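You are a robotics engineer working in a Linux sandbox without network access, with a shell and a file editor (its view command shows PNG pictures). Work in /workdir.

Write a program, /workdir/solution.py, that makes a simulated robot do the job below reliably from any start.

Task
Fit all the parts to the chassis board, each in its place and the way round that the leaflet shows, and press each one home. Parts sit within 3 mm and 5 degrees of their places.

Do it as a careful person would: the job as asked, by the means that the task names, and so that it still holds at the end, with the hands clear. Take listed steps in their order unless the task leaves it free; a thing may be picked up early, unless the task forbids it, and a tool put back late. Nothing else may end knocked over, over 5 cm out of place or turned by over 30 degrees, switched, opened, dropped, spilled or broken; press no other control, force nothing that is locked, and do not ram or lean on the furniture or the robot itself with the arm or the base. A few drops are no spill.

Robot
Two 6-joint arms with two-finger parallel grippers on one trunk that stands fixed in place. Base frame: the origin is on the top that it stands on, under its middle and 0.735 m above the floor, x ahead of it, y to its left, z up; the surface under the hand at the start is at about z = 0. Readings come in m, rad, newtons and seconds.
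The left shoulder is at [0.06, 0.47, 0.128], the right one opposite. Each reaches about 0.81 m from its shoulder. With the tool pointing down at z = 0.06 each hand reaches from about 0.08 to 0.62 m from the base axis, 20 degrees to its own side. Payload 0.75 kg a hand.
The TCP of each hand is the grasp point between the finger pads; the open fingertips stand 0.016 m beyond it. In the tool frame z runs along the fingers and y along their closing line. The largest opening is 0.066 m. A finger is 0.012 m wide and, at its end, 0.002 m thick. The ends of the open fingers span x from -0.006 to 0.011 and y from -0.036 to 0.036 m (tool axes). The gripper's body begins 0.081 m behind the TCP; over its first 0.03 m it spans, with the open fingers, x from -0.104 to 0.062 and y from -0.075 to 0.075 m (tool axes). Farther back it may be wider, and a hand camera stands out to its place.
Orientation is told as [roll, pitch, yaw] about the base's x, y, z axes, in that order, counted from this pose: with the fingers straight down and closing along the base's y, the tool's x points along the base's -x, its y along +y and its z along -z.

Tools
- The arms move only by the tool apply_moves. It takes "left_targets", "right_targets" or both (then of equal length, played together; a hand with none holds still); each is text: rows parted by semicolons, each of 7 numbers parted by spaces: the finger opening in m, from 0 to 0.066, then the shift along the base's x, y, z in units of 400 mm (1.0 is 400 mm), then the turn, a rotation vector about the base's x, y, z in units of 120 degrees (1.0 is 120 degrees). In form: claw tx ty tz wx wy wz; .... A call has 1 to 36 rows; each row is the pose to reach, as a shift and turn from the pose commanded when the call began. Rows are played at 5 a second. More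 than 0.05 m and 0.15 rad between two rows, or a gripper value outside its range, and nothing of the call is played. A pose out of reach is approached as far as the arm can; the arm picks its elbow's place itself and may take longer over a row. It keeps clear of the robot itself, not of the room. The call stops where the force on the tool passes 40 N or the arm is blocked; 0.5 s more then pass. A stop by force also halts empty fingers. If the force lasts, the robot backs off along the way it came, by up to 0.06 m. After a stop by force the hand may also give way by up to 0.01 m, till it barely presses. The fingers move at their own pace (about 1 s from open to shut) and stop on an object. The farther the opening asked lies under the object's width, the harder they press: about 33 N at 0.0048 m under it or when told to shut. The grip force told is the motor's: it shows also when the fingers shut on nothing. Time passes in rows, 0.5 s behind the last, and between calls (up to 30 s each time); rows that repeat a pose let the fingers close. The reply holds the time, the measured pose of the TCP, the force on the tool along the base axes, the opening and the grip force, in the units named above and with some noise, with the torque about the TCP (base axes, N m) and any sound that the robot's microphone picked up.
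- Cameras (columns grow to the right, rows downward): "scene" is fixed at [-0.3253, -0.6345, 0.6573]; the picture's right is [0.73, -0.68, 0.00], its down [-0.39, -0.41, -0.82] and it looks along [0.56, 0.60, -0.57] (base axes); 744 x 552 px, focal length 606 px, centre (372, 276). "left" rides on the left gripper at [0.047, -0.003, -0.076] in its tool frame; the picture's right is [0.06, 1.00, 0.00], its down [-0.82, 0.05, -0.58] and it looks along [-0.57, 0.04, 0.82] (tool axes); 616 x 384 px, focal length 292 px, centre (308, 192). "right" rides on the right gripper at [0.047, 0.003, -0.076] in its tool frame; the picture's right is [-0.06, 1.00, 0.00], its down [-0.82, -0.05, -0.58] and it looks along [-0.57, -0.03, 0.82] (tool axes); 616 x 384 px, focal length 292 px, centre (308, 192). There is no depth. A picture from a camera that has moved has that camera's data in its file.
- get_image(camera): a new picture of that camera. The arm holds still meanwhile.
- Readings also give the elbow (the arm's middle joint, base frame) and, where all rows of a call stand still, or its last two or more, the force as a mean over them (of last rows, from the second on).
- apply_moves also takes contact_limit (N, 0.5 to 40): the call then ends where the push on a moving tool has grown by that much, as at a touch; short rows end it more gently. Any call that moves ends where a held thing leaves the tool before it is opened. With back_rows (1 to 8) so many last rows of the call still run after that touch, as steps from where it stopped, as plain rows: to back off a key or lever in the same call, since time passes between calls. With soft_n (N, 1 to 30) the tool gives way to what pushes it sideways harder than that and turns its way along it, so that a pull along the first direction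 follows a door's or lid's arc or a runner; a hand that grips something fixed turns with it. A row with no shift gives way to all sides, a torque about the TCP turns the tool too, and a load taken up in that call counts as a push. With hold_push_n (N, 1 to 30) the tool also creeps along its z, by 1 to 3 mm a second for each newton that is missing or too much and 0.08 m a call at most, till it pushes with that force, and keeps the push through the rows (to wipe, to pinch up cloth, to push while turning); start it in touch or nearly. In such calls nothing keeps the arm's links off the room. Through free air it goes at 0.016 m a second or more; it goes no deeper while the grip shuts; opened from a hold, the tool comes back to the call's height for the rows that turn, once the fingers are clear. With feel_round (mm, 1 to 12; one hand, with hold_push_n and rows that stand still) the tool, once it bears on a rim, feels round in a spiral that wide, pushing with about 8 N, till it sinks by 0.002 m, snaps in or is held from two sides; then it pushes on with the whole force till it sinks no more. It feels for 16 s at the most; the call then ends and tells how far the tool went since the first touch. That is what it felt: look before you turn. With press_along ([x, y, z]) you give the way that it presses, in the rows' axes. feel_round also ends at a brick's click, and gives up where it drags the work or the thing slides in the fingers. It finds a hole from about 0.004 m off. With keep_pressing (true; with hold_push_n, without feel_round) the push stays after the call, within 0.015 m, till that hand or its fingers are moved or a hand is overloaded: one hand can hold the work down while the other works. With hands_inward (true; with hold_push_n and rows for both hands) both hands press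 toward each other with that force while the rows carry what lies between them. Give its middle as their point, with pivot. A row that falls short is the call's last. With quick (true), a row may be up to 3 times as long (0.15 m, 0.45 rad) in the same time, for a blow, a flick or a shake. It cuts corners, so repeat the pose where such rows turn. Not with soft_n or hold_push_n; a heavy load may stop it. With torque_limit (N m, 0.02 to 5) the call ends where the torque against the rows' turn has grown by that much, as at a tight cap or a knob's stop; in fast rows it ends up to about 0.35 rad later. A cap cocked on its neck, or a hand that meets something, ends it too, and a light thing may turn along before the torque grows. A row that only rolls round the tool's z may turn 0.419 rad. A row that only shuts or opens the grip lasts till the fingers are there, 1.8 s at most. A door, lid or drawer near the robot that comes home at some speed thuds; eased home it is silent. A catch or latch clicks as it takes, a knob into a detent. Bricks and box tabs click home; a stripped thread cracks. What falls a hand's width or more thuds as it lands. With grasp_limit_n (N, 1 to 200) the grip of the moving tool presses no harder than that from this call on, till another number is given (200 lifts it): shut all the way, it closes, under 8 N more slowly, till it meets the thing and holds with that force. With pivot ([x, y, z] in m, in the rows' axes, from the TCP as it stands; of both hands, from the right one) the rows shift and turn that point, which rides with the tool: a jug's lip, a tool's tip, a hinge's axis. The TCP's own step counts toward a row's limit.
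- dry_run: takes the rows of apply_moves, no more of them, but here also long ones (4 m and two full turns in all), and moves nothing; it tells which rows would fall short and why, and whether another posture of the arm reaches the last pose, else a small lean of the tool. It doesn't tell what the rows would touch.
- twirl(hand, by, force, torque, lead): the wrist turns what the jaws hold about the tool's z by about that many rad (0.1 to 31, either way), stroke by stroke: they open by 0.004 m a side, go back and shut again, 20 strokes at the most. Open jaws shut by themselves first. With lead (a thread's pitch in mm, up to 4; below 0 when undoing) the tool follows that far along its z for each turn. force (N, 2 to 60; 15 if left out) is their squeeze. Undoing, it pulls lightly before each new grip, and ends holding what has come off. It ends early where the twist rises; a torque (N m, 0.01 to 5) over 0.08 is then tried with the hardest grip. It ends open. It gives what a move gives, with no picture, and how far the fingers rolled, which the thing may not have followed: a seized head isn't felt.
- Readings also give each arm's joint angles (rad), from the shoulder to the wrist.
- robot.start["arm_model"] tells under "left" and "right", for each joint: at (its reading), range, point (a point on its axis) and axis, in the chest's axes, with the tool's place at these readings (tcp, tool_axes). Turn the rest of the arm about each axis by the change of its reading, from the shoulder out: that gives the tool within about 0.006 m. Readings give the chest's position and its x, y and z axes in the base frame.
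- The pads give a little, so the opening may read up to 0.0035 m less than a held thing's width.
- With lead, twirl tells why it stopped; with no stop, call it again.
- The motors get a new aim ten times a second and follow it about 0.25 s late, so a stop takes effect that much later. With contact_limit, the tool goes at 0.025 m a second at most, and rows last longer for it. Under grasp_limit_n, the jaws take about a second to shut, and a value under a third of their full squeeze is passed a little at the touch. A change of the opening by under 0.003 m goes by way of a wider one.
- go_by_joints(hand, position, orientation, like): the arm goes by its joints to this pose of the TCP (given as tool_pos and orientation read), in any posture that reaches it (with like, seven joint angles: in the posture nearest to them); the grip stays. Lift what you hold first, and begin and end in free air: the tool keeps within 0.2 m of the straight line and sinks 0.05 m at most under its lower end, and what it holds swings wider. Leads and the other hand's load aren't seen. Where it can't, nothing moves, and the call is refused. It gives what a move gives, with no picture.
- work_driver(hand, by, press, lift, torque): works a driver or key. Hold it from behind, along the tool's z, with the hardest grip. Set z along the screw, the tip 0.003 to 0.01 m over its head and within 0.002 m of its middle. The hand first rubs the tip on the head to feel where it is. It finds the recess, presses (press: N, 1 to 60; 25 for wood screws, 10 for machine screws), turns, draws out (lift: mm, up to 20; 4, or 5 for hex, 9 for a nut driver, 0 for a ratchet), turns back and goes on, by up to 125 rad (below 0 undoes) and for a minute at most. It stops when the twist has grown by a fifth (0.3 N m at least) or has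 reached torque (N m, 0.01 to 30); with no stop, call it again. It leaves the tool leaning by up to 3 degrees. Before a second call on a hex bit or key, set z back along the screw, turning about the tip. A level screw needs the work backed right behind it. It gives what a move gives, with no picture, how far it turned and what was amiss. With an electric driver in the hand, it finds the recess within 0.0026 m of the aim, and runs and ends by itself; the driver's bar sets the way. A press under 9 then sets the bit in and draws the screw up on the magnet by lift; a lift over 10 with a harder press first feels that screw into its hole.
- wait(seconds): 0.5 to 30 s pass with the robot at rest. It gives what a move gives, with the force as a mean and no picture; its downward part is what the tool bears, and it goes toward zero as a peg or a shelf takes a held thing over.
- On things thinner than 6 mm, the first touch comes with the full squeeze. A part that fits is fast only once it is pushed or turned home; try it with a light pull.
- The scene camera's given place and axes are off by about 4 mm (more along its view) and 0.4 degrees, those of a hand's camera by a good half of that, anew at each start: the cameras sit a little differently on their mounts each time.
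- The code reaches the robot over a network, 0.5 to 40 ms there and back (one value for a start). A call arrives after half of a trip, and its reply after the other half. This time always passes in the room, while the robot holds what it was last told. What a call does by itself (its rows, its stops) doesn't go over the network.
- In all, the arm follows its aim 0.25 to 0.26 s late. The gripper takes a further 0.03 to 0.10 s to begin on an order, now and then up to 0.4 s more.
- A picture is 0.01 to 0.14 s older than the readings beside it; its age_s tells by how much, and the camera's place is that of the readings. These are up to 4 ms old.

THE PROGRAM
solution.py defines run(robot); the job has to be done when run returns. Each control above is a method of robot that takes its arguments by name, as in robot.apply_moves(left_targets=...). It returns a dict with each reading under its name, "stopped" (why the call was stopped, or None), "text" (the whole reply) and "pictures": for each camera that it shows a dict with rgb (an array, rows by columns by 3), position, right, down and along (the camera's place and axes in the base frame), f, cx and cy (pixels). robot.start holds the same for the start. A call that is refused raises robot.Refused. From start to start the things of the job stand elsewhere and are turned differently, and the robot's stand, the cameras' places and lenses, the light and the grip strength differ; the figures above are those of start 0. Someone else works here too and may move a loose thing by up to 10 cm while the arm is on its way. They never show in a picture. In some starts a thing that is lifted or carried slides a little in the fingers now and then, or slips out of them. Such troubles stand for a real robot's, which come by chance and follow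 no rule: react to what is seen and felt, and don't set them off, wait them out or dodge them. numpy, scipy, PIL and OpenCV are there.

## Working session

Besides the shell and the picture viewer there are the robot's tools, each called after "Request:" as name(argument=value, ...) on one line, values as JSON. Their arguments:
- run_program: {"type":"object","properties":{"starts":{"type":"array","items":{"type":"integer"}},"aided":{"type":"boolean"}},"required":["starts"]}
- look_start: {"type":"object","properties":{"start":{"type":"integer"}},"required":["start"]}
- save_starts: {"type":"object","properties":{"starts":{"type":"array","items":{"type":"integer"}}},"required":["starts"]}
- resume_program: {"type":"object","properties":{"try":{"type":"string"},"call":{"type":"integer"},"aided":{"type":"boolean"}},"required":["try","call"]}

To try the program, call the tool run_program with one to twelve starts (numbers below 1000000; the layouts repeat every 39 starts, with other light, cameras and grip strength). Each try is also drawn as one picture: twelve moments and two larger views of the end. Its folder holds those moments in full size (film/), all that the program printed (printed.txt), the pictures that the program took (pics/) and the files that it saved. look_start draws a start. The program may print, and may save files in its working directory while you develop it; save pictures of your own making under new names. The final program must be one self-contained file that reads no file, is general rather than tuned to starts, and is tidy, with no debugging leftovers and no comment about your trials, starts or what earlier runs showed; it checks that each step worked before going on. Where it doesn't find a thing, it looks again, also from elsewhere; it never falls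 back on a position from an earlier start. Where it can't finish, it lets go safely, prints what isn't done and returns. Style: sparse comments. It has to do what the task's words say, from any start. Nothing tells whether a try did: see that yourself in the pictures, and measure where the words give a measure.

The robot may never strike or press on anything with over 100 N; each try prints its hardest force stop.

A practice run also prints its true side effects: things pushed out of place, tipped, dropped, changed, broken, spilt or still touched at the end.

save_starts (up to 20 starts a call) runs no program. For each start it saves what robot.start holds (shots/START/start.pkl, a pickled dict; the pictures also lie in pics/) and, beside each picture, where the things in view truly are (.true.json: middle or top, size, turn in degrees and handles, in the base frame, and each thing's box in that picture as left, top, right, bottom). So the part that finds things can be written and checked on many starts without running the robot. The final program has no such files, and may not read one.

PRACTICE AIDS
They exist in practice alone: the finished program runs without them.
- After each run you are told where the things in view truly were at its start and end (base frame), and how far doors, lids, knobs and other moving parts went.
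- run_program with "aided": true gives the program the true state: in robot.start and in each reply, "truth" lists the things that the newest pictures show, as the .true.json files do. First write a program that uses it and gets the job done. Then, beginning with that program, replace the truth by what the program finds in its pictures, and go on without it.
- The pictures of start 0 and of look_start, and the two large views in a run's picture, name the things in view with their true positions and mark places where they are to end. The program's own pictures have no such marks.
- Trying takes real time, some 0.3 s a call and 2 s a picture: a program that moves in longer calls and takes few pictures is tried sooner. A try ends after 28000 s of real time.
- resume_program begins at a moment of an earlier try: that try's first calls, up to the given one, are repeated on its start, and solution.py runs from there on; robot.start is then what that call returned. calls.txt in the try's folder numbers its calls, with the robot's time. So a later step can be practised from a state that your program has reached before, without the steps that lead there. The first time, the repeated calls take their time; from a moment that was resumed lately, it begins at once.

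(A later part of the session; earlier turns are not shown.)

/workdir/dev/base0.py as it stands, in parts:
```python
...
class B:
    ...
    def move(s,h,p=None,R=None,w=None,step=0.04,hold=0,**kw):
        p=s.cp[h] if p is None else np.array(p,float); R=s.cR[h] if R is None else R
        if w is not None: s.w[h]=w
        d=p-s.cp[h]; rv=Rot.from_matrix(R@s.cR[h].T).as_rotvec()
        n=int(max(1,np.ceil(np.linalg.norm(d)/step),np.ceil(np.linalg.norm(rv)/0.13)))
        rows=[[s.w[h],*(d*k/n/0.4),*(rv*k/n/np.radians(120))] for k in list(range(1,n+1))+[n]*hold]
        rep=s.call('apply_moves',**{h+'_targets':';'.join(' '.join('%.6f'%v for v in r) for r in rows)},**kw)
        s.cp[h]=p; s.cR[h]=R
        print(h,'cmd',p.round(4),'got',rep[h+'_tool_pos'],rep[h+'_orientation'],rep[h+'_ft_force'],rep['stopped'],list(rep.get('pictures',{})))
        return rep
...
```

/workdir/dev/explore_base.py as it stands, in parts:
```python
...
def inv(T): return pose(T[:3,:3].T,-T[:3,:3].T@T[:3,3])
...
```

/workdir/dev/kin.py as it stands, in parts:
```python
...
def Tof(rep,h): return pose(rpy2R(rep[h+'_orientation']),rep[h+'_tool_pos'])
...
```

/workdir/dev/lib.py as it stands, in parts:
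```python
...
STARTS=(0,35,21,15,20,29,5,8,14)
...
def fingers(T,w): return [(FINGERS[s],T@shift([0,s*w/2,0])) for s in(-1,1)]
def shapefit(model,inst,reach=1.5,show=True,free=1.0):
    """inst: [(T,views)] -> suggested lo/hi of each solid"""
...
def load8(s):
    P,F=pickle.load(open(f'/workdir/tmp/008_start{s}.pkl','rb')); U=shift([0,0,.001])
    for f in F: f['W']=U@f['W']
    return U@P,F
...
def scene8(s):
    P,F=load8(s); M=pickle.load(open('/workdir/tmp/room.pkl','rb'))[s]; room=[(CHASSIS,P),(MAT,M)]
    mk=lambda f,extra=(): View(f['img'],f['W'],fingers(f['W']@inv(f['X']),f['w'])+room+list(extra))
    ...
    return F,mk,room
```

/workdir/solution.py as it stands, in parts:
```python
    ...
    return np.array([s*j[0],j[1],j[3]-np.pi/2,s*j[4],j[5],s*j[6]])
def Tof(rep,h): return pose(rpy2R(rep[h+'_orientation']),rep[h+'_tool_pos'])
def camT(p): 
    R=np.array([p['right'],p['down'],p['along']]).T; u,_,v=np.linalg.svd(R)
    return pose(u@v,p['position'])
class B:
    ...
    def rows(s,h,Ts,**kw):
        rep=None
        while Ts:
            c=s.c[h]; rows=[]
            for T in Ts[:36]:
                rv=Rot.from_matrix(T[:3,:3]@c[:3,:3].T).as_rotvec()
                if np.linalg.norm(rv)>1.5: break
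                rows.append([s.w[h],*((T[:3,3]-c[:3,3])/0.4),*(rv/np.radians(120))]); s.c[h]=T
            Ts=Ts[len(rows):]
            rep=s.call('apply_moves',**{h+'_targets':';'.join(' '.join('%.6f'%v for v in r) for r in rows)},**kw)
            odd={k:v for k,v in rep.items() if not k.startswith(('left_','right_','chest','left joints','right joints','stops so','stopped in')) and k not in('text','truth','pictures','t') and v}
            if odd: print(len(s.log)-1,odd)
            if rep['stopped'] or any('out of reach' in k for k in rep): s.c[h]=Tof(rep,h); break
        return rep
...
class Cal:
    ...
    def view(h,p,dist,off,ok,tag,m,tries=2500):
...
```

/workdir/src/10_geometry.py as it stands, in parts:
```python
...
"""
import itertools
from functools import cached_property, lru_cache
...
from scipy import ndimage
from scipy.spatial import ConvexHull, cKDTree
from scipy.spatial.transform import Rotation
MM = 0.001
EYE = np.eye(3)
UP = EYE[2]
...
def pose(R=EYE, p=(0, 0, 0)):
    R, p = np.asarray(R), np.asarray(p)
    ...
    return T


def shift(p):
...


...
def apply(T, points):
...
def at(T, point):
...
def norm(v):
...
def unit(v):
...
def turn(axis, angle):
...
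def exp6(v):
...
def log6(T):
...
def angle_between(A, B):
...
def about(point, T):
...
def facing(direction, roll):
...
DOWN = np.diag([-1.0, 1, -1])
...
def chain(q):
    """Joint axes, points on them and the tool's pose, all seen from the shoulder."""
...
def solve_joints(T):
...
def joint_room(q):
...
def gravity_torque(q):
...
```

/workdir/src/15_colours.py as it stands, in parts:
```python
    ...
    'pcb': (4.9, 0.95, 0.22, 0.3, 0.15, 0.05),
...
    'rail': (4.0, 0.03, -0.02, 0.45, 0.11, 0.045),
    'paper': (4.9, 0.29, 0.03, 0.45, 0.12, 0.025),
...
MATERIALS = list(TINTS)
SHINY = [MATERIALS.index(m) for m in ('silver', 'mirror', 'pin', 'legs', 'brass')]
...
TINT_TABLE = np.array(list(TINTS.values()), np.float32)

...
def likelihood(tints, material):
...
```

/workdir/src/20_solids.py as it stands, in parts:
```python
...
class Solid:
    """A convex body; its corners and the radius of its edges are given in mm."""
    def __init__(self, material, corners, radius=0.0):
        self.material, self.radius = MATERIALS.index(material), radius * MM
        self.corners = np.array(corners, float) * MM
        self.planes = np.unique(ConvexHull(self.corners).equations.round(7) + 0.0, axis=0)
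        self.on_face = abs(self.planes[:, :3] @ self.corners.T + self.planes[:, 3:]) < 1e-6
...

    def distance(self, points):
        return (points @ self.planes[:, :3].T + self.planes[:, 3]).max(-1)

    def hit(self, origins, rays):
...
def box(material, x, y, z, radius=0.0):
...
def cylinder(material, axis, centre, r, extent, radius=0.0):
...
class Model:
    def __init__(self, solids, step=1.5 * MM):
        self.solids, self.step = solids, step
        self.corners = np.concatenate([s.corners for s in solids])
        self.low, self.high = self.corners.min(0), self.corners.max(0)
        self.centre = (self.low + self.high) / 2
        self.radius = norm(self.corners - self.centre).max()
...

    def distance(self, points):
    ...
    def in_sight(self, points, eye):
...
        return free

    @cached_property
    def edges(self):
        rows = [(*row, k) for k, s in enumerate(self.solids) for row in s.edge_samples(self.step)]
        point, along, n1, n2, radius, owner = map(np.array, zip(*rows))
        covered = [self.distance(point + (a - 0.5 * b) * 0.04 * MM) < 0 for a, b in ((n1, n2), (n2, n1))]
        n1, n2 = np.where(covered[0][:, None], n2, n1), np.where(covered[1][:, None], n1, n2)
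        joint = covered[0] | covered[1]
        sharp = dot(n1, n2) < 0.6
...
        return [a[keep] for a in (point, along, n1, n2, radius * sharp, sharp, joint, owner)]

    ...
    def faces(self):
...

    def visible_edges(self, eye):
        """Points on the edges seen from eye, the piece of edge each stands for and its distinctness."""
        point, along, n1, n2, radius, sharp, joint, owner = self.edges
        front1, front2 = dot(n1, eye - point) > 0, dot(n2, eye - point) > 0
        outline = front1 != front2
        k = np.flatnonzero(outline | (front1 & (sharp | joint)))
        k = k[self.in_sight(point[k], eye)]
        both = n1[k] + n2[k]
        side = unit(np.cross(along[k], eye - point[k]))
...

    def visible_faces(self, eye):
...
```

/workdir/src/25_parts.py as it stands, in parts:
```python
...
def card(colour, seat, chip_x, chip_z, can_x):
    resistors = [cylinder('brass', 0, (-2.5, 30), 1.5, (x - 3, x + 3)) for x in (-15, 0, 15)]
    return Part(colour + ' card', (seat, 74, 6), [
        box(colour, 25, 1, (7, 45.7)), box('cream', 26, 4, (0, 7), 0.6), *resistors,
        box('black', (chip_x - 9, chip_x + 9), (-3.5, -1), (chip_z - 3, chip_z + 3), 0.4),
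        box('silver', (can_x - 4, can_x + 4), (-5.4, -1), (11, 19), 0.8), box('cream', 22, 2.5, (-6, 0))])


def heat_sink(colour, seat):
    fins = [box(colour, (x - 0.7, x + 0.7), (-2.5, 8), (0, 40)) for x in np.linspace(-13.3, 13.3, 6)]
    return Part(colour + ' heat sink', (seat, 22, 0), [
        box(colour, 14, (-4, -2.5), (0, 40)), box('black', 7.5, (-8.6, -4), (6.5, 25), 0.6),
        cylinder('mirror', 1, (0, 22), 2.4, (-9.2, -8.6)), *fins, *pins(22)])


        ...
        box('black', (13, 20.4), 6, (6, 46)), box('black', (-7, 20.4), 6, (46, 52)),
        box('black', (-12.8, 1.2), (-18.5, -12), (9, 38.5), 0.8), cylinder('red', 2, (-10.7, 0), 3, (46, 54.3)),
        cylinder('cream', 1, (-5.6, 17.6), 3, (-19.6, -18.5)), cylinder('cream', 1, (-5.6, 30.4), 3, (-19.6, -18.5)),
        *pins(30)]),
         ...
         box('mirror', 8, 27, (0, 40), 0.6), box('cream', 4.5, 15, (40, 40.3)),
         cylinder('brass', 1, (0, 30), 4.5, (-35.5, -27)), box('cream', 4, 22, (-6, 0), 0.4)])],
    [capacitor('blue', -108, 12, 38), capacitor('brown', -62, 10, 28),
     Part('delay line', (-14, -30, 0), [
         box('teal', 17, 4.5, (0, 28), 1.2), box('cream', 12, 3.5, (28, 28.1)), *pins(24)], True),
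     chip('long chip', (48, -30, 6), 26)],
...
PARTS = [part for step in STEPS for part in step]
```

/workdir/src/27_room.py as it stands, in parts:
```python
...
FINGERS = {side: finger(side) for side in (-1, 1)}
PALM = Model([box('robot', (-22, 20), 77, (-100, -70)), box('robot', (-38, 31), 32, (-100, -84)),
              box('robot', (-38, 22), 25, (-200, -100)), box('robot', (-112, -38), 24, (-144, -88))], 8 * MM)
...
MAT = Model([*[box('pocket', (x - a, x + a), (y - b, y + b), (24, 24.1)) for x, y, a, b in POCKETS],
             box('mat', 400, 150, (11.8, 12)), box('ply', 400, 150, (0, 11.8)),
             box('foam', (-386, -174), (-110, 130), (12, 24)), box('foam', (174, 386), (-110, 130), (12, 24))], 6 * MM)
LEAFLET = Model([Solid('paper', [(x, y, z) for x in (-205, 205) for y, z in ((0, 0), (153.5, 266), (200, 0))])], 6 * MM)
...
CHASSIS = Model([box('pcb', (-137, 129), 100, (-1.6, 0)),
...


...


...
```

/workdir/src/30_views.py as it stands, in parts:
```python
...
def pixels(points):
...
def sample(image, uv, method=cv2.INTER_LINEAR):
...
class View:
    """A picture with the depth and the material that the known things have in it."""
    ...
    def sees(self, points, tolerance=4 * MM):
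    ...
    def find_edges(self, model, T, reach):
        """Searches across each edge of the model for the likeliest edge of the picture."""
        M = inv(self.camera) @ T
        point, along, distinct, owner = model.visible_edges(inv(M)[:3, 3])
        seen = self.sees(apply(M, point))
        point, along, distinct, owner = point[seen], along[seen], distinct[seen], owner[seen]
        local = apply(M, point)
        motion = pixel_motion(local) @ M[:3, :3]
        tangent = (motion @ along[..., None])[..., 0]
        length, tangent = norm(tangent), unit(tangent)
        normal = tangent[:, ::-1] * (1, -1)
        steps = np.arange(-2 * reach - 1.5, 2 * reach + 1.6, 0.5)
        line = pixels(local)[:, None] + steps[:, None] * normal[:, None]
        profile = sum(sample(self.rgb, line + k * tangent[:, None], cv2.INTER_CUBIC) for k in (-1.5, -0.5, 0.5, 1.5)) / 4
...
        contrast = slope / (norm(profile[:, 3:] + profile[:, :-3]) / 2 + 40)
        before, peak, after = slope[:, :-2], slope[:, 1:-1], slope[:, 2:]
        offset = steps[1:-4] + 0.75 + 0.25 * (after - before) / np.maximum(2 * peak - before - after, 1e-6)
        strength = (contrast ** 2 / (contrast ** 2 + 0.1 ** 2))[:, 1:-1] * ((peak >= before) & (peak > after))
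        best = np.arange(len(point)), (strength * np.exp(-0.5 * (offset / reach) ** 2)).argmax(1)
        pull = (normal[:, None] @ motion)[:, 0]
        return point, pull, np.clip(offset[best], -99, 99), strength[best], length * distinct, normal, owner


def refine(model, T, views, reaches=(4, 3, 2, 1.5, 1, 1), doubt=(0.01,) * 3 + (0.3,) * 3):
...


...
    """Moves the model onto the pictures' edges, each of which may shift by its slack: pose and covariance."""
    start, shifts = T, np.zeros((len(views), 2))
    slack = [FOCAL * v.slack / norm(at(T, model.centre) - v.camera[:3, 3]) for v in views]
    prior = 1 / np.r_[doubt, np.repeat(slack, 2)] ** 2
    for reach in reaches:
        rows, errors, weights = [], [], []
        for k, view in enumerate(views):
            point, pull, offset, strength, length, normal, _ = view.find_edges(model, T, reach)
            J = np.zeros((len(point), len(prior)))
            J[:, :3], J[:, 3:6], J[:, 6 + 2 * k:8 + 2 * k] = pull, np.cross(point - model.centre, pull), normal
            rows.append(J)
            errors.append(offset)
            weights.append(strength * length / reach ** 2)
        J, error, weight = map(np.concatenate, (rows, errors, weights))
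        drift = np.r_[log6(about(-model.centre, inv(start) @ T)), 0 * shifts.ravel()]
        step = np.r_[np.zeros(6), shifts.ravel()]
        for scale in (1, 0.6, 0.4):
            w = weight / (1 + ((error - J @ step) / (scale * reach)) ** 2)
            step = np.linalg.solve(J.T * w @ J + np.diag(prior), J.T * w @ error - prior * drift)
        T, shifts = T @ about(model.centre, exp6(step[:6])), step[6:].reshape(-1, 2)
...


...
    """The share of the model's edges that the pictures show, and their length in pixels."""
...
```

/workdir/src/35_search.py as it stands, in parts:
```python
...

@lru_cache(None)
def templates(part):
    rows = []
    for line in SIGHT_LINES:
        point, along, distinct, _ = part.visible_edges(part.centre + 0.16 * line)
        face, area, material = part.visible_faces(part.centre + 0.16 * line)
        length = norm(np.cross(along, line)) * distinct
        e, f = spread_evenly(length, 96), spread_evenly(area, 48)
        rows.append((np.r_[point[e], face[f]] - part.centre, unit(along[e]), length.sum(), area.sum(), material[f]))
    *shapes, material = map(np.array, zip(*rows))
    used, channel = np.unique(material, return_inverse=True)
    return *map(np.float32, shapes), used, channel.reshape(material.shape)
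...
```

```bash
cd /workdir
python3 - <<'E'
p='src/25_parts.py'; s=open(p).read()
s=s.replace("box('cream', 3, 22, (-6, 0), 0.4)","box('cream', 4, 22, (-6, 0), 0.4)").replace("(-4, -2.5), (0, 40)), box('black', 7.5, (-8.6, -4), (6.5, 25.5)","(-4, -2.5), (0, 40)), box('black', 7.5, (-8.6, -4), (6.5, 25)").replace("(0, 22.5), 2.4","(0, 22), 2.4").replace("box('cream', 12, 3, (28","box('cream', 12, 3.5, (28").replace("(-12.5, 1.5), (-18, -12)","(-12.8, 1.2), (-18.5, -12)").replace("(-5, 18), 3, (-19.5, -18)","(-5.6, 17.6), 3, (-19.6, -18.5)").replace("(-5, 30.4), 3, (-19.5, -18)","(-5.6, 30.4), 3, (-19.6, -18.5)").replace("box(colour, 25, 1, (7, 46))","box(colour, 25, 1, (7, 45.7))")
open(p,'w').write(s)
p='src/20_solids.py'; s=open(p).read()
s=s.replace("""< 1e-6

    def distance""","""< 1e-6
        self.flat = np.ptp(self.corners, axis=0).min() < 0.35 * MM

    def distance""")
s=s.replace("""        return np.min([s.hit(eye, points - eye) for s in self.solids], 0) > 1 - 0.3 * MM / norm(points - eye)
""","""        free, limit = np.ones(len(points), bool), 1 - 0.3 * MM / norm(points - eye)
        for solid in self.solids:
            if not solid.flat:
                free &= solid.hit(eye, points - eye) > limit
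        return free
""")
s=s.replace("""        keep = ~(covered[0] & covered[1])
""","""        keep = ~(covered[0] & covered[1]) & ~(joint & np.array([s.flat for s in self.solids])[owner])
""")
s=s.replace("""        side = unit(np.cross(along[k], eye - point[k]))
        outward = np.where(outline[k, None], side * np.sign(dot(side, both))[:, None], unit(both))
        return point[k] + radius[k, None] * (outward - both), along[k], np.where((outline | joint)[k], 1, 0.5), owner[k]
""","""        side = unit(np.cross(along[k], eye - point[k]))
        way = np.sign(dot(side, np.where(self.sheen[owner[k], None], both * (1, 1, 0), both)))[:, None]
        outward = np.where(outline[k, None], side * way, unit(both))
        return (point[k] + radius[k, None] * (outward - both), along[k] * way,
                np.where((outline | joint)[k] | self.flat[owner[k]], 1, 0.5), owner[k])
""")
s=s.replace("""        self.radius = norm(self.corners - self.centre).max()
""","""        self.radius = norm(self.corners - self.centre).max()
        self.flat = np.array([s.flat for s in solids])
        self.sheen = np.array([SHEEN.get(MATERIALS[s.material], 0) for s in solids])
""")
open(p,'w').write(s)
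p='src/15_colours.py'; s=open(p).read()
s=s.replace("    'rail'","    'silk': (5.1, 0.6, 0.15, 0.3, 0.2, 0.05),\n    'hole': (4.2, 0.4, 0.05, 0.5, 0.2, 0.05),\n    'rail'").replace("TINT_TABLE =","SHEEN = {'silk': 1, 'hole': -1}\nTINT_TABLE =",1)
open(p,'w').write(s)
p='src/30_views.py'; s=open(p).read()
s=s.replace("""        slope = norm(profile[:, 3:] - profile[:, :-3])
""","""        change = profile[:, 3:] - profile[:, :-3]
        slope = norm(change) * (change.sum(-1) * model.sheen[owner, None] >= 0)
""")
s=s.replace("""def refine(model, T, views, reaches=(4, 3, 2, 1.5, 1, 1), doubt=(0.01,) * 3 + (0.3,) * 3):
    \"\"\"Moves the model onto the pictures' edges; each picture may shift by its slack.\"\"\"
""","""def refine(model, T, views, reaches=(4, 3, 2, 1.5, 1, 1), doubt=(0.01,) * 3 + (0.3,) * 3):
    return fit_edges(model, T, views, reaches, doubt)[0]


def fit_edges(model, T, views, reaches, doubt):
    \"\"\"Moves the model onto the pictures' edges, each of which may shift by its slack: pose and covariance.\"\"\"
""").replace("reshape(-1, 2)\n    return T\n","""reshape(-1, 2)
    return T, np.linalg.inv(J.T * w @ J + np.diag(prior))[:6, :6]


def edge_support(model, T, views):
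    \"\"\"The share of the model's edges that the pictures show, and their length in pixels.\"\"\"
    offset, strength, length = map(np.concatenate, zip(*[v.find_edges(model, T, 1.5)[2:5] for v in views]))
    return length @ ((strength > 0.15) & (abs(offset) < 1.3)) / (length.sum() + 1), length.sum()
""")
open(p,'w').write(s)
p='src/27_room.py'; s=open(p).read()
s=s[:s.index("CHASSIS =")]+'''SOCKETS = ((-100, 74, 24, 4.7), (-36, 74, 24, 4.7), (28, 74, 24, 4.7), (92, 74, 24, 4.7), (104, 8, 6, 24),
           (48, -30, 26, 8.2), (84, -72, 18, 8.2), (-62, -74, 13.2, 5.2))
CHASSIS = Model([box('pcb', (-137, 129), 100, (-1.6, 0)),
                 box('rail', (-147, -137), 105, (-27, 4), 1), box('rail', (129, 139), 105, (-27, 4), 1),
                 box('rail', (-137, 129), (-103, -96), (-27, -9), 1), box('rail', (-137, 129), (96, 103), (-27, -9), 1),
                 *[box('black', (x - a, x + a), (y - b, y + b), (0, 6)) for x, y, a, b in SOCKETS]], 4 * MM)


def printed_marks(part):
    (x0, y0, _), (x1, y1, _) = at(part.seat, part.low) / MM - 1.5, at(part.seat, part.high) / MM + 1.5
    marks = [box('silk', (x - 0.5, x + 0.5), (y0, y1), (0, 0.05)) for x in (x0, x1)]
    marks += [box('silk', (x0, x1), (y - 0.5, y + 0.5), (0, 0.05)) for y in (y0, y1)]
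    for solid in part.solids:
        if MATERIALS[solid.material] == 'pin':
            centre = at(part.seat, solid.corners.mean(0))[:2] / MM
            marks += [cylinder('silk', 2, centre, 2.8, (0, 0.05)), cylinder('hole', 2, centre, 1.6, (0.05, 0.1))]
    return marks


PRINT = Model([CHASSIS.solids[0], *[mark for part in PARTS for mark in printed_marks(part)]], 3 * MM)
'''
open(p,'w').write(s)
E
cd dev; cat > t1.py <<'E'
from lib import *
I=[];I2=[]
for s in (21,20,35,15,29):
    F,mk,room=scene8(s); P=room[0][1]
    V=[mk(f) for f in F if f['tag']=='cal']
    for v in V: v.slack=1e-6
    Ts=[refine(PRINT,P,[v],(2,1.5,1.5)) for v in V]; D=np.array([log6(inv(P)@T) for T in Ts])*1000; print(s,D.mean(0),D.std(0),np.round([edge_support(PRINT,T,[v])[0] for T,v in zip(Ts,V)],2)[:8])
    I+=[(P,V)]
d=shapefit(PRINT,I,1.5,False)*1000; k=1
print('pcb',d[0].round(2))
for p in PARTS:
    m=printed_marks(p); e=d[k:k+len(m)]; k+=len(m)
    print('%-20s'%p.name,np.r_[(e[:2,0]+e[:2,3])/2,(e[2:4,1]+e[2:4,4])/2].round(2),'w',np.r_[e[:2,3]-e[:2,0],e[2:4,4]-e[2:4,1]].mean().round(2),'holes',((e[4:,:2]+e[4:,3:5])/2).round(2).ravel(),(e[4:6,3]-e[4:6,0]).round(2))
E
python3 t1.py
```

```text
21 [ 0.075  0.004  0.028  0.677  0.117 -0.411] [0.143 0.206 0.239 2.502 1.754 1.176] [0.9  0.93 0.91 0.93 0.93 0.97 0.93 0.92]
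20 [ 0.091 -0.004  0.013  0.882  0.133 -0.331] [0.174 0.152 0.137 1.002 1.083 0.673] [0.83 0.92 0.91 0.89 0.88 0.85 0.93 0.86]
35 [ 0.095 -0.01  -0.006  0.437  0.249 -0.29 ] [0.116 0.145 0.163 1.471 0.961 0.561] [0.89 0.96 0.92 0.89 0.87 0.89 0.98 0.94]
15 [ 0.083  0.135  0.062  0.478 -0.413 -0.084] [0.109 0.206 0.264 2.27  1.847 1.222] [0.95 0.96 0.91 0.9  0.87 0.95 0.94 0.86]
29 [ 0.05  -0.061  0.061  0.748  0.707 -0.469] [0.137 0.178 0.214 1.614 1.139 0.686] [0.86 0.87 0.89 0.85 0.87 0.81 0.91 0.84]
pcb [-0.05 -0.12  0.04 -0.07 -0.15 -0.03]
green card           [ 0.11 -0.19  0.89 -0.  ] w 0.1 holes [] []
red card             [ 0.16 -0.14  0.86  0.02] w 0.27 holes [] []
blue card            [ 0.26 -0.12  0.87  0.07] w 0.32 holes [] []
yellow card          [ 0.29 -0.04  0.65  0.02] w 0.32 holes [] []
flyback transformer  [ 0.08 -0.22  0.59 -0.34] w 0.11 holes [-0.09 -0.07 -0.11 -0.08 -0.1  -0.07 -0.1  -0.06] [-0.2  -0.62]
silver heat sink     [ 0.17 -0.14  0.24 -0.34] w 0.22 holes [-0.07 -0.05 -0.09 -0.05 -0.04 -0.06 -0.06 -0.06] [-0.24 -0.8 ]
yellow transformer   [ 0.18 -0.12  0.03 -0.36] w 0.28 holes [-0.01 -0.06 -0.05 -0.06 -0.01 -0.06 -0.04 -0.06] [-0.22 -0.9 ]
gold heat sink       [ 0.2  -0.15  0.24 -0.33] w 0.22 holes [ 0.02 -0.08 -0.03 -0.07 -0.02 -0.06 -0.04 -0.07] [-0.3  -0.83]
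tuner                [ 0.26 -0.09 -0.46 -0.32] w 0.22 holes [] []
blue capacitor       [-0.03 -0.04 -0.09  0.14] w 0.16 holes [-0.11 -0.14 -0.11 -0.09 -0.1  -0.13 -0.1  -0.09] [-0.17 -0.62]
brown capacitor      [ 0.33 -0.34  0.43 -0.33] w 0.15 holes [-0.03 -0.12 -0.07 -0.08 -0.08 -0.12 -0.08 -0.08] [-0.28 -0.73]
delay line           [ 0.18 -0.14  0.02 -0.33] w 0.19 holes [-0.02 -0.11 -0.07 -0.08 -0.06 -0.12 -0.07 -0.09] [-0.24 -0.82]
long chip            [ 0.27 -0.14  0.04 -0.21] w -0.97 holes [] []
mains choke          [ 0.17 -0.22  0.04 -0.32] w 0.12 holes [-0.09 -0.13 -0.08 -0.09 -0.09 -0.11 -0.08 -0.07] [-0.35 -0.7 ]
fuse carrier         [ 0.17 -0.19  0.02 -0.32] w 0.09 holes [] []
relay                [ 0.21 -0.17  0.02 -0.33] w 0.08 holes [-0.02 -0.13 -0.07 -0.09 -0.02 -0.12 -0.06 -0.09] [-0.29 -0.7 ]
thermistor           [ 0.21 -0.16  0.03 -0.3 ] w 0.09 holes [-0.02 -0.12 -0.05 -0.08 -0.07 -0.12 -0.05 -0.09] [-0.26 -0.66]
short chip           [ 0.33 -0.05 -0.14 -0.13] w -0.52 holes [] []
```

```bash
cd /workdir; python3 - <<'E'
p='src/27_room.py'; s=open(p).read()
s=s.replace("MM - 1.5, at(part.seat, part.high) / MM + 1.5","MM - 1.3, at(part.seat, part.high) / MM + 1.3").replace("centre, 2.8,","centre, 2.7,").replace("centre, 1.6,","centre, 1.3,")
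s+='''OUTLINE = Model([box('silk', (-137, 129), 100, (-0.1, 0)),
                 *[box('hole', (x - a, x + a), (y - b, y + b), (3, 3.1)) for x, y, a, b in SOCKETS]], 5 * MM)
BOARD_HEIGHT = 0.039
'''
open(p,'w').write(s)
p='src/25_parts.py'; s=open(p).read()
s=s.replace("(-5.4, -1)","(-5, -1)")
open(p,'w').write(s)
E
cat > src/40_furniture.py <<'E'


# ---------------------------------------------------------------- chassis, mat and leaflet

CELL = 4 * MM
FLOOR = np.stack(np.meshgrid(np.arange(0, 0.7, CELL), np.arange(-0.7, 0.7, CELL), 0, indexing='ij'), -1)[:, :, 0]
ON_TABLE = (0.01, 0.01, 1e-5, 1e-5, 1e-5, 0.05)


def looks_like(view, name):
    rivals = sum(likelihood(view.tints, MATERIALS.index(m)) for m in ('unknown', 'wood', 'mat'))
    return cv2.medianBlur(np.uint8(likelihood(view.tints, MATERIALS.index(name)) > rivals), 5)


def from_above(view, image, height):
    points = apply(inv(view.camera), FLOOR + height * UP)
    return sample(np.float32(image), pixels(points)) * view.sees(points)


def match_plan(plan, model, values, yaws, height):
    """For each yaw, the place where the model's footprint best covers the plan, and how well."""
    n = int(model.radius / CELL) + 3
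    found = []
    for yaw in yaws:
        stamp = np.zeros((2 * n + 1, 2 * n + 1), np.float32)
        for solid in model.solids:
            corners = np.int32(np.rint((solid.corners @ turn(2, yaw).T)[:, 1::-1] / CELL)) + n
            cv2.fillConvexPoly(stamp, cv2.convexHull(corners), values.get(MATERIALS[solid.material], 0))
        fit = cv2.filter2D(plan, -1, stamp, borderType=cv2.BORDER_CONSTANT)
        found.append((fit.max(), pose(turn(2, yaw), FLOOR.reshape(-1, 3)[fit.argmax()] + height * UP)))
    return [T for _, T in sorted(found, key=lambda pair: -pair[0])]


def find_chassis(view, guess=None):
    """The chassis as this one picture shows it, with the covariance, or None."""
    mask = looks_like(view, 'pcb')
    plain = copy.copy(view)
    plain.rgb = cv2.GaussianBlur(np.float32(np.dstack([mask] * 3)) * 150 + 50, (0, 0), 1)
    if guess is None:
        guess = match_plan(from_above(view, 2.0 * mask - 1, BOARD_HEIGHT), OUTLINE, {'silk': 1, 'hole': -2},
                           np.arange(0, 2 * np.pi, 0.1), BOARD_HEIGHT)[0]
    for start, nudge in itertools.product((guess, guess @ about(OUTLINE.centre, HALF_TURN)), (0, 0.02, -0.02)):
        T = refine(OUTLINE, shift(nudge * UP) @ start, [plain], (30, 20, 14, 10, 7, 5, 4), (0.02,) * 3 + (0.07,) * 3)
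        T, covariance = fit_edges(PRINT, T, [view], (5, 4, 3, 2, 1.5, 1.5), (0.02,) * 3 + (0.07,) * 3)
        share, length = edge_support(PRINT, T, [view])
        if share > 0.6 and length > 1200:
            return T, covariance
    return None


def find_mat(views):
    plan = np.sign(sum(from_above(v, 2.0 * looks_like(v, 'foam') - 1, MAT.high[2]) for v in views))
    T = match_plan(plan, MAT, {'foam': 1}, np.arange(-0.3, 0.31, 0.02) - np.pi / 2, 0)[0]
    return refine(MAT, T, views, (8, 5, 3, 2, 1.5), ON_TABLE)


def find_leaflet(mat, views):
    fits = [refine(LEAFLET, mat @ shift((0, y, 0)), views, (8, 6, 4, 3, 2, 1.5), ON_TABLE) for y in (0.155, 0.165, 0.175)]
    return max(fits, key=lambda T: np.prod(edge_support(LEAFLET, T, views)))
E
sed -i 's/^import itertools/import copy\nimport itertools/' src/10_geometry.py
cd dev; cat > t1.py <<'E'
from lib import *
from multiprocessing import Pool
def job(s):
    P,F=load8(s); o=[]; t=time.time(); D=[]
    for f in F:
        if f['tag']!='cal': continue
        v=View(f['img'],f['C'],fingers(f['C']@inv(f['X']),f['w']),1e-6)
        r=find_chassis(v)
        if r is None: o.append('--'); continue
        e=log6(inv(inv(f['W'])@P)@inv(f['C'])@r[0]); o.append('%.1f/%.2f'%(norm(e[:3])*1000,edge_support(PRINT,r[0],[v])[0])); D.append(e@np.linalg.inv(r[1])@e)
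    V=[View(f['img'],f['W'],fingers(f['W']@inv(f['X']),f['w'])+[(CHASSIS,P)]) for f in F if f['tag'] in ('cal','survey')]
    t1=time.time(); M=find_mat(V); L=find_leaflet(M,V)
    print(s,'%.0fs %.0fs'%(t1-t,time.time()-t1),*o,np.median(D).round(),np.sqrt(np.diag(r[1]))*1000 if r else '','\n  ',M[:2,3],log6(inv(M)@L)[[0,1,5]]*1000,edge_support(LEAFLET,L,V)[0],edge_support(MAT,M,V)[0])
Pool(2).map(job,STARTS,1)
P,F=load8(21)
import kin
D=np.array([log6(inv(F[0]['X'])@inv(kin.Tof(f['rep'],f['h']))@f['C']) for f in F if f['h']=='left'])*1000; print(D.mean(0),D.std(0))
E
python3 t1.py
```

```text
0 16s 2s -- 0.3/0.93 0.2/0.92 0.4/0.94 0.3/0.90 0.4/0.97 -- 0.3/0.98 0.2/0.90 0.0/0.93 0.2/0.85 0.2/0.86 0.2/0.87 0.2/0.88 0.3/0.88 0.3/0.90 0.3/0.89 0.3/0.85 0.3/0.86 0.2/0.85 75.0 [0.032 0.032 0.06  1.187 0.739 0.392] 
   [ 0.324 -0.023] [ -1.844 173.388   9.068] 0.7415253180300516 0.9080814511690939
15 10s 2s 0.3/0.96 0.3/0.93 0.3/0.94 0.5/0.92 0.7/0.91 0.6/0.95 0.3/0.95 0.4/0.96 0.7/0.92 0.6/0.91 0.2/0.93 0.3/0.91 0.4/0.93 0.4/0.88 0.1/0.88 0.4/0.94 0.4/0.87 0.1/0.94 0.5/0.88 216.0 [0.027 0.028 0.05  0.922 0.592 0.289] 
   [0.368 0.032] [  2.447 170.437   5.078] 0.8263249820697225 0.9416421058816824
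29 12s 3s 0.3/0.87 0.3/0.84 0.1/0.83 0.2/0.82 0.2/0.86 0.1/0.84 0.4/0.87 0.3/0.85 0.4/0.84 0.3/0.85 0.3/0.93 0.2/0.95 0.3/0.95 0.3/0.93 0.1/0.95 0.2/0.92 0.1/0.99 0.3/0.95 0.2/0.95 0.3/0.96 74.0 [0.032 0.027 0.053 0.902 0.586 0.298] 
   [0.375 0.032] [ -4.876 163.213  11.782] 0.6452035627178215 0.9104242995039128
8 11s 3s 0.5/0.90 0.3/0.86 0.2/0.85 1.6/0.84 0.3/0.85 0.2/0.84 0.3/0.80 0.7/0.92 0.2/0.92 0.4/0.90 0.6/0.75 0.6/0.84 0.3/0.79 0.3/0.82 0.4/0.86 0.5/0.87 0.2/0.82 0.4/0.81 0.7/0.78 0.5/0.81 125.0 [0.04  0.044 0.064 0.85  0.703 0.483] 
   [0.374 0.083] [  2.56  172.445  -2.719] 0.5067805063045304 0.8367704832749904
[ -6.459   0.141   5.886   2.364  68.984 -97.706] [0.22  0.185 0.182 0.908 1.019 0.678]
```

```bash
cd /workdir; python3 - <<'E'
p='src/20_solids.py'; s=open(p).read()
s=s.replace('''    def visible_edges(''','''    @lru_cache(None)
    def cloud(self, spacing):
        """Points all over the surface, those on corners and edges by preference."""
        points = np.r_[self.corners, self.edges[0], self.faces[0]]
        keep, tree = np.ones(len(points), bool), cKDTree(points)
        for k, point in enumerate(points):
            if keep[k]:
                keep[[j for j in tree.query_ball_point(point, spacing) if j > k]] = False
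        return points[keep]

    def visible_edges(''')
s+='''

def clearance(points, things, cap=0.025):
    """For each cloud of points, its distance from the nearest of the things, up to cap."""
    flat = points.reshape(-1, 3)
    gaps, columns = np.full(len(flat), cap), flat.T.copy()
    for model, T in things:
        middle, reach = at(T, model.centre), abs(T[:3, :3]) @ (model.high - model.centre) + cap
        near = np.flatnonzero(columns[2] < middle[2] + reach[2])
        for axis in (1, 0, 2):
            near = near[abs(columns[axis, near] - middle[axis]) < reach[axis]]
        if len(near):
            gaps[near] = np.minimum(gaps[near], model.distance(apply(inv(T), flat[near])))
    return gaps.reshape(points.shape[:-1]).min(-1)
'''
s=s.replace("return (points @ self.planes[:, :3].T + self.planes[:, 3]).max(-1)","return (self.planes[:, :3] @ points.T + self.planes[:, 3:]).max(0)")
open(p,'w').write(s)
p='src/27_room.py'; s=open(p).read()
s=s.replace("TABLE =","""CAMERA_BODY = Model([box('robot', (31, 60), 14, (-94, -71))], 4 * MM)
LINKS = [Model([box('robot', (-65, 35), 45, (-30, 335))], 12 * MM), Model([box('robot', 32, 42, (-30, 330))], 12 * MM)]
FIXTURES = [(Model([cylinder('robot', 2, (60, y), 112, (0, 30)), cylinder('robot', 2, (60, y), 78, (30, 150))]), pose())
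            for y in (-470, 470)] + [(Model([cylinder('robot', 2, (0, 0), 58, (0, 700))]), pose())]
BOUNDS = [(Model([box('unknown', x, y, (-50, 900))]), pose())
          for x, y in (((700, 1000), 1000), ((-400, -20), 1000), (1000, (760, 1300)), (1000, (-1300, -760)))]
TABLE =""")
open(p,'w').write(s)
E
cat > src/50_arm.py <<'E'


# ---------------------------------------------------------------- an arm

OPEN = 0.066
ERROR_SPREAD = np.r_[[0.015] * 3, [0.04] * 3, [0.003] * 3, [0.008] * 3, 0.0012, 0.0012, 0.004, [0.003] * 3]
FRICTION = np.array([4.7, 11.7, 8.8, 2.5, 2.3, 6.4]) / 1000
SOFTNESS = np.array([0, 2.45, 2.65, 9.5, 6, 5]) / 1000


def camera_pose(picture):
    u, _, v = np.linalg.svd(np.array([picture['right'], picture['down'], picture['along']]).T)
    return pose(u @ v, picture['position'])


def adjoint(T):
    R = T[:3, :3]
    return np.block([[R, np.cross(T[:3, 3], R.T).T], [0 * R, R]])


def fingers(tool, opening):
    return [(model, tool @ shift((0, side * opening / 2, 0))) for side, model in FINGERS.items()]


def hand(tool, opening):
    return fingers(tool, opening) + [(PALM, tool), (CAMERA_BODY, tool)]


def hand_cloud(opening, fine=False):
    clouds = [PALM.cloud(0.025), CAMERA_BODY.cloud(0.02)]
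    for model, T in fingers(pose(), opening):
        clouds.append(apply(T, model.cloud(0.008 if fine else 0.012)))
        if fine:
            clouds.append(apply(T, model.cloud(0.003)[model.cloud(0.003)[:, 2] > -0.008]))
    return np.concatenate(clouds)


class Arm:
    """Joint angles are those that the motors read; poses are true ones once the errors are known."""

    def __init__(self, name, start):
        self.name, self.side = name, 1 if name == 'left' else -1
        self.shoulder = shift((0.06, 0.47 * self.side, 0.128))
        self.errors = np.zeros(18)
        self.read(start)
        self.mount_reading = inv(self.reading) @ camera_pose(start['pictures'][name])
        self.command = pose(DOWN, self.reading[:3, 3] + 0.0085 * UP)
        self.opening, self.part, self.grip = OPEN, None, None

    def read(self, reply):
        roll, pitch, yaw = reply[self.name + '_orientation']
        self.reading = pose(turn(2, yaw) @ turn(1, pitch) @ turn(0, roll) @ DOWN, reply[self.name + '_tool_pos'])
        self.q = solve_joints(inv(self.shoulder) @ self.reading)
        self.width, self.force = reply[self.name + '_width'], np.array(reply[self.name + '_ft_force'])

    def joints_of_picture(self, picture):
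        return solve_joints(inv(self.shoulder) @ camera_pose(picture) @ inv(self.mount_reading))

    @property
    def base(self):
        return self.shoulder @ exp6(self.errors[6:12])

    @property
    def mount(self):
        return self.mount_reading @ exp6(self.errors[12:])

    @property
    def tool(self):
        return self.tool_at(self.q)

    def tool_at(self, q):
        return self.base @ chain(q + self.errors[:6])[2]

    def joints_for(self, tool):
        return solve_joints(inv(self.base) @ tool) - self.errors[:6]

    def links(self, q):
        axes, points, _ = chain(q + self.errors[:6])
        poses = []
        for a, b in ((points[..., 0, :], points[..., 2, :]), (points[..., 2, :], points[..., 4, :])):
            y, z = axes[..., 1, :], unit(b - a)
            poses.append(self.base @ pose(np.stack([np.cross(y, z), y, z], -1), a))
        return list(zip(LINKS, poses))

    def load(self):
        return [(self.part, self.tool @ self.grip)] if self.part else []

    def body(self):
        return hand(self.tool, self.width) + self.links(self.q)

    def room(self, q, things, cloud=None):
        """Clearance of hand, load and forearm in each of the postures."""
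        if cloud is None:
            cloud = hand_cloud(self.width)
            if self.part:
                cloud = np.r_[cloud, apply(self.grip, self.part.cloud(0.008))]
        points = apply(self.tool_at(q), cloud)
        (upper, upper_pose), (fore, fore_pose) = self.links(q)
        own = clearance(apply(inv(upper_pose), points), [(upper, pose())])
        return np.minimum(own, clearance(np.concatenate([points, apply(fore_pose, fore.cloud(0.04))], -2), things))

    def route(self, goal, things, margin=0.02):
        """Postures from here to the goal with free straight ways between them, or None."""
        ends = np.array([self.q, goal])
        tools, tight = self.tool_at(ends), self.room(ends, things) - 0.002

        def free(postures):
            away = abs(postures[:, None] - ends).max(-1)
            return self.room(postures, things) >= np.minimum(margin, (tight + 0.04 * away).min(-1))

        def open_between(a, b):
            return free(np.linspace(a, b, int(abs(a - b) @ (25, 25, 25, 12, 12, 7)) + 3)).all()

        if open_between(*ends):
            return ends
        rng = np.random.default_rng(0)
        lifts = [shift(d * UP) @ tools @ shift(-b * UP) for d in (0, 0.04, 0.1, 0.16) for b in (0, 0.04, 0.1) if d or b]
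        near = self.joints_for(np.concatenate(lifts))
        mixed = self.q + (goal - self.q) * rng.uniform(-0.3, 1.3, (150, 6)).clip(0, 1) + rng.normal(0, 0.25, (150, 6))
        nodes = np.r_[near, mixed - rng.random((150, 1)) * (0, 0.7, 0, 0, 0, 0)]
        nodes = np.r_[ends, nodes[(joint_room(nodes) > 0) & free(nodes)]]
        cost = norm((nodes[:, None] - nodes) * (1, 1, 1, 0.5, 0.5, 0.3)) + 0.1
        cost[0, 1], checked = np.inf, set()
        for _ in range(300):
            before, path = dijkstra(cost, indices=0, return_predecessors=True)[1], [1]
            while path[0] > 0:
                path.insert(0, before[path[0]])
            if path[0] < 0:
                break
            for i, j in zip(path, path[1:]):
                if (i, j) not in checked and not open_between(nodes[i], nodes[j]):
                    cost[i, j] = np.inf
                    cost[:, j] += 0.1
                    cost[i] += 0.1
                    break
                checked.add((i, j))
            else:
                return nodes[path]
        return None


def calibrate(arms, sightings, chassis):
    """Fits the arms' errors and the chassis' place to sightings: (arm, q, chassis in camera, covariance)."""
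    for rounds in range(8):
        A = np.diag(np.r_[ERROR_SPREAD, ERROR_SPREAD, 1, 1, 1] ** -2.0)
        b = -A @ np.r_[arms[0].errors, arms[1].errors, 0, 0, 0]
        for arm, q, seen, covariance in sightings:
            k, to_board = 18 * arms.index(arm), inv(chassis @ shift(PRINT.centre))
            axes, points, _ = chain(q + arm.errors[:6])
            camera = arm.tool_at(q) @ arm.mount
            J = np.zeros((6, 39))
            J[:, k:k + 6] = adjoint(to_board @ arm.base) @ np.c_[np.cross(points, axes), axes].T
            J[:, k + 6:k + 18] = np.c_[adjoint(to_board @ arm.base), adjoint(to_board @ camera)]
            J[:, 36:] = -adjoint(to_board @ chassis)[:, (0, 1, 5)]
            error = -log6(about(-PRINT.centre, inv(chassis) @ camera @ seen))
            jitter = adjoint(to_board @ camera) * np.repeat([0.00015, 0.0006], 3)
            W = np.linalg.inv(covariance + jitter @ jitter.T)
            W /= 1 + (rounds > 1) * (error @ W @ error) / 20
            A, b = A + J.T @ W @ J, b + J.T @ W @ error
        step = np.linalg.solve(A, b)
        arms[0].errors, arms[1].errors = arms[0].errors + step[:18], arms[1].errors + step[18:36]
        chassis = chassis @ pose(turn(2, step[38]), (*step[36:38], 0))
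    return chassis
E
cat > src/60_bench.py <<'E'


# ---------------------------------------------------------------- moving and looking

JOINT_STEP = np.array([0.065, 0.07, 0.08, 0.13, 0.12, 0.14])
UNSURVEYED = (Model([box('unknown', (0, 700), 700, (0, 85))]), pose())
UNSEEN_LEAFLET = (Model([Solid('unknown', [(x, y, z) for y in (-380, 380) for x, z in ((450, 0), (610, 280), (700, 0))])]),
                  pose())


class Trouble(Exception):
    pass


class Bench:
    """The two arms and what is known about the things round them."""

    def __init__(self, robot):
        self.robot, self.rng = robot, np.random.default_rng(1)
        self.arms = [Arm(name, robot.start) for name in ('left', 'right')]
        self.chassis = self.mat = self.leaflet = None
        self.keep_out = [UNSURVEYED, UNSEEN_LEAFLET]
        self.loose, self.fitted = {}, []

    def other(self, arm):
        return self.arms[arm is self.arms[0]]

    def furniture(self):
        found = ((CHASSIS, self.chassis), (MAT, self.mat), (LEAFLET, self.leaflet), (TABLE, pose()))
        return [(model, T) for model, T in found[:4 if self.mat is not None else 1] if T is not None] + FIXTURES

    def scenery(self, but=None):
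        parts = [*self.loose.items(), *[(part, self.chassis @ part.seat) for part in self.fitted]]
        return self.furniture() + [(part, T) for part, T in parts if part is not but]

    def obstacles(self, arm, but=None):
        other = self.other(arm)
        return self.scenery(but) + self.keep_out + BOUNDS + other.body() + (other.load() if other.part is not but else [])

    def send(self, arm, commands, **options):
        """Plays joint commands; returns the reason of a stop, if any."""
        poses = list(arm.shoulder @ chain(np.array(commands))[2])
        while poses:
            start, rows = arm.command, []
            while poses and len(rows) < 36 and angle_between(start, poses[0]) < 2:
                arm.command = poses.pop(0)
                spin = Rotation.from_matrix(arm.command[:3, :3] @ start[:3, :3].T).as_rotvec()
                rows.append((arm.opening, *(arm.command - start)[:3, 3] / 0.4, *spin / np.radians(120)))
            text = '; '.join(' '.join(f'{value:.6f}' for value in row) for row in rows)
            reply = self.robot.apply_moves(**{arm.name + '_targets': text}, **options)
            for each in self.arms:
                each.read(reply)
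            stop = reply['stopped'] or next((key for key in reply if 'out of reach' in key), None)
            if stop:
                arm.command = arm.reading
                return stop
        return None

    def follow(self, arm, postures, speed=1.0, **options):
        rows = [solve_joints(inv(arm.shoulder) @ arm.command)]
        for a, b in zip(postures, postures[1:]):
            goal = b - SOFTNESS * gravity_torque(b) + FRICTION * np.sign(b - a)
            for count in itertools.count(2):
                ramp = np.minimum(np.arange(count) + 1, np.arange(count, 0, -1)).clip(0, 3)
                leg = rows[-1] + np.r_[0, ramp.cumsum() / ramp.sum()][:, None] * (goal - rows[-1])
                tools = chain(leg)[2]
                if ((abs(np.diff(leg, axis=0)) <= JOINT_STEP).all() and angle_between(tools[1:], tools[:-1]).max() < 0.14
                        and norm(np.diff(tools[:, :3, 3], axis=0)).max() < 0.04 * speed):
                    break
            rows += list(leg[1:])
        return self.send(arm, rows[1:] + rows[-1:], **options)

    def travel(self, arm, goal):
        for _ in range(3):
            postures = arm.route(goal, self.obstacles(arm))
            if postures is None:
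                return False
            if not self.follow(arm, postures):
                return True
        return False

    def park(self, arm):
        return self.travel(arm, arm.joints_for(pose(DOWN, (0.3, 0.46 * arm.side, 0.22))))

    def shoot(self, arm):
        picture = self.robot.get_image(camera=arm.name)['pictures'][arm.name]
        arm.q = arm.joints_of_picture(picture)
        return Shot(np.asarray(picture['rgb']), arm, arm.q, arm.width, self.other(arm).body())

    def aim(self, arm, target, distance, preference, size=0.02):
        """Brings the camera to a free place with a clear sight of the target, from a preferred direction."""
        n = 4000
        lines = unit(self.rng.normal(size=(n, 3)))
        far = self.rng.uniform(1, 1.6, n)
        cameras = pose(facing(-lines, self.rng.uniform(0, 2 * np.pi, n)) @ turn(0, -0.25), target + lines * (far * distance)[:, None])
        q = arm.joints_for(cameras @ inv(arm.mount))
        cost = 0.012 * abs((q - arm.q) / JOINT_STEP).max(1) + far - preference(lines) + 99 * (joint_room(q) < 0.03)
        order = np.argsort(cost)[:min(500, (cost < 50).sum())]
        order = order[arm.room(q[order], self.obstacles(arm)) > 0.018]
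        spots = target + size * np.r_[EYE, -EYE[:2], [0 * UP]] * 0.6
        eyes = np.repeat(cameras[order, :3, 3], len(spots), 0)
        rays = np.tile(spots, (len(order), 1)) - eyes
        hidden = np.zeros(len(eyes), bool)
        for model, T in self.scenery() + self.other(arm).body():
            if not isinstance(model, Part) or norm(at(T, model.centre) - target) > 0.008:
                for solid in model.solids:
                    hidden |= solid.hit(apply(inv(T), eyes), rays @ T[:3, :3]) < 1
        for k in order[np.argsort(cost[order] + 1.5 * hidden.reshape(-1, len(spots)).mean(1))[:4]]:
            if self.travel(arm, q[k]):
                return True
        return False


class Shot:
    def __init__(self, rgb, arm, q, width, others):
        self.rgb, self.arm, self.q, self.width, self.others = rgb, arm, q, width, others

    def view(self, things, slack=0.3 * MM):
        tool = self.arm.tool_at(self.q)
        return View(self.rgb, tool @ self.arm.mount, things + self.others + fingers(tool, self.width), slack)


def find_bearings(bench):
    """Calibrates both arms on the board and finds chassis, mat and leaflet; returns the pictures."""
    shots, sightings = [], []
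    for arm in bench.arms:
        bench.park(bench.other(arm))
        taken = []
        for attempt in range(26):
            centre = np.array((0.33, 0.04 * arm.side, BOARD_HEIGHT)) if bench.chassis is None else bench.chassis[:3, 3]
            n, sure = 1500, min(len(taken), 4) / 4
            lines = unit(UP + bench.rng.uniform(-1, 1, (n, 3)) * (1, 1, 0) * (0.3 + 0.5 * sure))
            eyes = centre + bench.rng.uniform(-0.03, 0.03, (n, 3)) + lines * bench.rng.uniform(0.28 - 0.09 * sure, 0.3, (n, 1))
            q = arm.joints_for(pose(facing(-lines, bench.rng.uniform(0, 2 * np.pi, n)) @ turn(0, -0.25), eyes) @ inv(arm.mount))
            q = q[joint_room(q) > 0.05]
            q = q[arm.room(q, bench.obstacles(arm)) > 0.024]
            novelty = np.min([norm((q - old) * (3, 3, 3, 1, 1.5, 0.5)) for old in taken], 0) if taken else 0
            if not bench.travel(arm, q[np.argmax(novelty - 0.02 * abs((q - arm.q) / JOINT_STEP).max(1))]):
                continue
            shots.append(bench.shoot(arm))
            view = shots[-1].view([], 1e-6)
            found = find_chassis(view, bench.chassis if len(taken) > 2 else None)
            if found:
                taken.append(arm.q)
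                sightings.append((arm, arm.q, inv(view.camera) @ found[0], found[1]))
                if bench.chassis is None:
                    bench.chassis = level(found[0], BOARD_HEIGHT)
                bench.chassis = calibrate(bench.arms, sightings, bench.chassis)
                if len(taken) == 11:
                    break
        if len(taken) < 6:
            raise Trouble('the chassis board is not to be seen')
    bench.mat = find_mat([shot.view(bench.furniture()) for shot in shots])
    bench.leaflet = find_leaflet(bench.mat, [shot.view(bench.furniture()) for shot in shots])
    bench.keep_out = [UNSURVEYED]
    return shots


def level(T, height):
    return pose(turn(2, np.arctan2(T[1, 0], T[0, 0])), (*T[:2, 3], height))
E
sed -i 's/^from scipy.spatial import/from scipy.sparse.csgraph import dijkstra\nfrom scipy.spatial import/' src/10_geometry.py
sed -i '/^def fingers(T,w)/d' dev/lib.py
cat > dev/wrap.py <<'E'


import pickle, time, traceback, sys
np.set_printoptions(precision=2, suppress=True, linewidth=200)
LOG = []
def note(kind, **kw): LOG.append(('note', kind, kw))
def ncall(): return sum(e[0] != 'note' for e in LOG) - 1
def dbg(*a): print('[%d]' % ncall(), *a)
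class Rec:
    def __init__(s, r): s.r = r; s.start = r.start; s.Refused = r.Refused; LOG.append(('start', {}, s.pack(r.start))); s.spent = 0
    def pack(s, rep):
        rep = dict(rep); rep['pictures'] = {k: {**p, 'rgb': cv2.imencode('.webp', np.asarray(p['rgb']), [cv2.IMWRITE_WEBP_QUALITY, 101])[1] if 0 else cv2.imencode('.png', np.asarray(p['rgb']))[1]} for k, p in rep.get('pictures', {}).items()}; return rep
    def __getattr__(s, n):
        def f(**kw):
            t = time.time(); rep = getattr(s.r, n)(**kw); s.spent += time.time() - t; LOG.append((n, kw, s.pack(rep))); s.last = rep
            odd = {k: v for k, v in rep.items() if not k.startswith(('left_', 'right_', 'chest', 'left joints', 'right joints', 'stops so', 'stopped in')) and k not in ('text', 'truth', 'pictures', 't') and v}
            if odd: dbg('   reply', odd)
            return rep
        return f
_run = run
def run(robot):
    t = time.time(); r = Rec(robot)
    try: _run(r)
    except Exception: traceback.print_exc(file=sys.stdout)
    finally:
        pickle.dump(LOG, open('log.pkl', 'wb'))
        print('real %.0f in calls %.0f, calls %d pics %d sim %.0f' % (time.time() - t, r.spent, ncall(), sum(e[0] == 'get_image' for e in LOG), max(e[2].get('t', 0) for e in LOG)))
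E
cat > build.py <<'E'
import glob,sys
s=''.join(open(f).read() for f in sorted(glob.glob('/workdir/src/*.py')))
if sys.argv[1:]==['final']: s=''.join(l for l in s.splitlines(True) if not l.lstrip().startswith(('dbg(','note(')))
else: s+=''.join(open(f).read() for f in sys.argv[1:])+open('/workdir/dev/wrap.py').read()
compile(s,'solution.py','exec'); open('/workdir/solution.py','w').write(s); print(len(s.splitlines()),'lines')
E
cat > dev/x1.py <<'E'

def run(robot):
    b=Bench(robot); shots=find_bearings(b); b.keep_out=[]
    dbg('errors',[a.errors*1000 for a in b.arms],b.chassis[:2,3]*1000,b.mat[:2,3]*1000); note('cal',e=[a.errors for a in b.arms],ch=b.chassis)
    for arm in b.arms[::-1]:
        b.keep_out=[UNSURVEYED]; b.park(b.other(arm))
        T=pose(turn(2,-1.*arm.side)@DOWN,(.3,.08*arm.side,.15)); q=arm.joints_for(T); b.travel(arm,q)
        c=q-SOFTNESS*gravity_torque(q)
        def st(tag,cmd): dbg(arm.name,tag,'t',robot.last['t'],'cmd',(cmd-c)*1000,'q',(arm.q-q)*1000,'F',arm.force)
        def wait(s,cmd): arm.read(robot.wait(seconds=s)); st('wait',cmd)
        for d in (40,-40):
            cmd=c+d*MM; b.send(arm,[c,cmd]); st('step',cmd)
            for s in (.5,1,3,10): wait(s,cmd)
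        for d in (-34,-28,-22,-16,-12,-8,-6,-4,-3,-2,-1,0,10,20,16,12,8,4,0,-4,-8,-12,-14,-15,-16):
            cmd=c+d*MM; b.send(arm,[cmd,cmd]); st('inc',cmd)
        cmd=c+.03; r=b.send(arm,[c,cmd],contact_limit=.5); st('cl',cmd); print(robot.last['text'])
        cmd=solve_joints(inv(arm.shoulder)@arm.command); b.send(arm,[cmd,cmd]); st('hold',cmd); wait(2,cmd)
        for d in (40,-40):
            cmd=c+d*MM; b.send(arm,[c,cmd]); st('step',cmd); wait(.5,cmd)
E
python3 build.py dev/x1.py
```

```text
1168 lines
```

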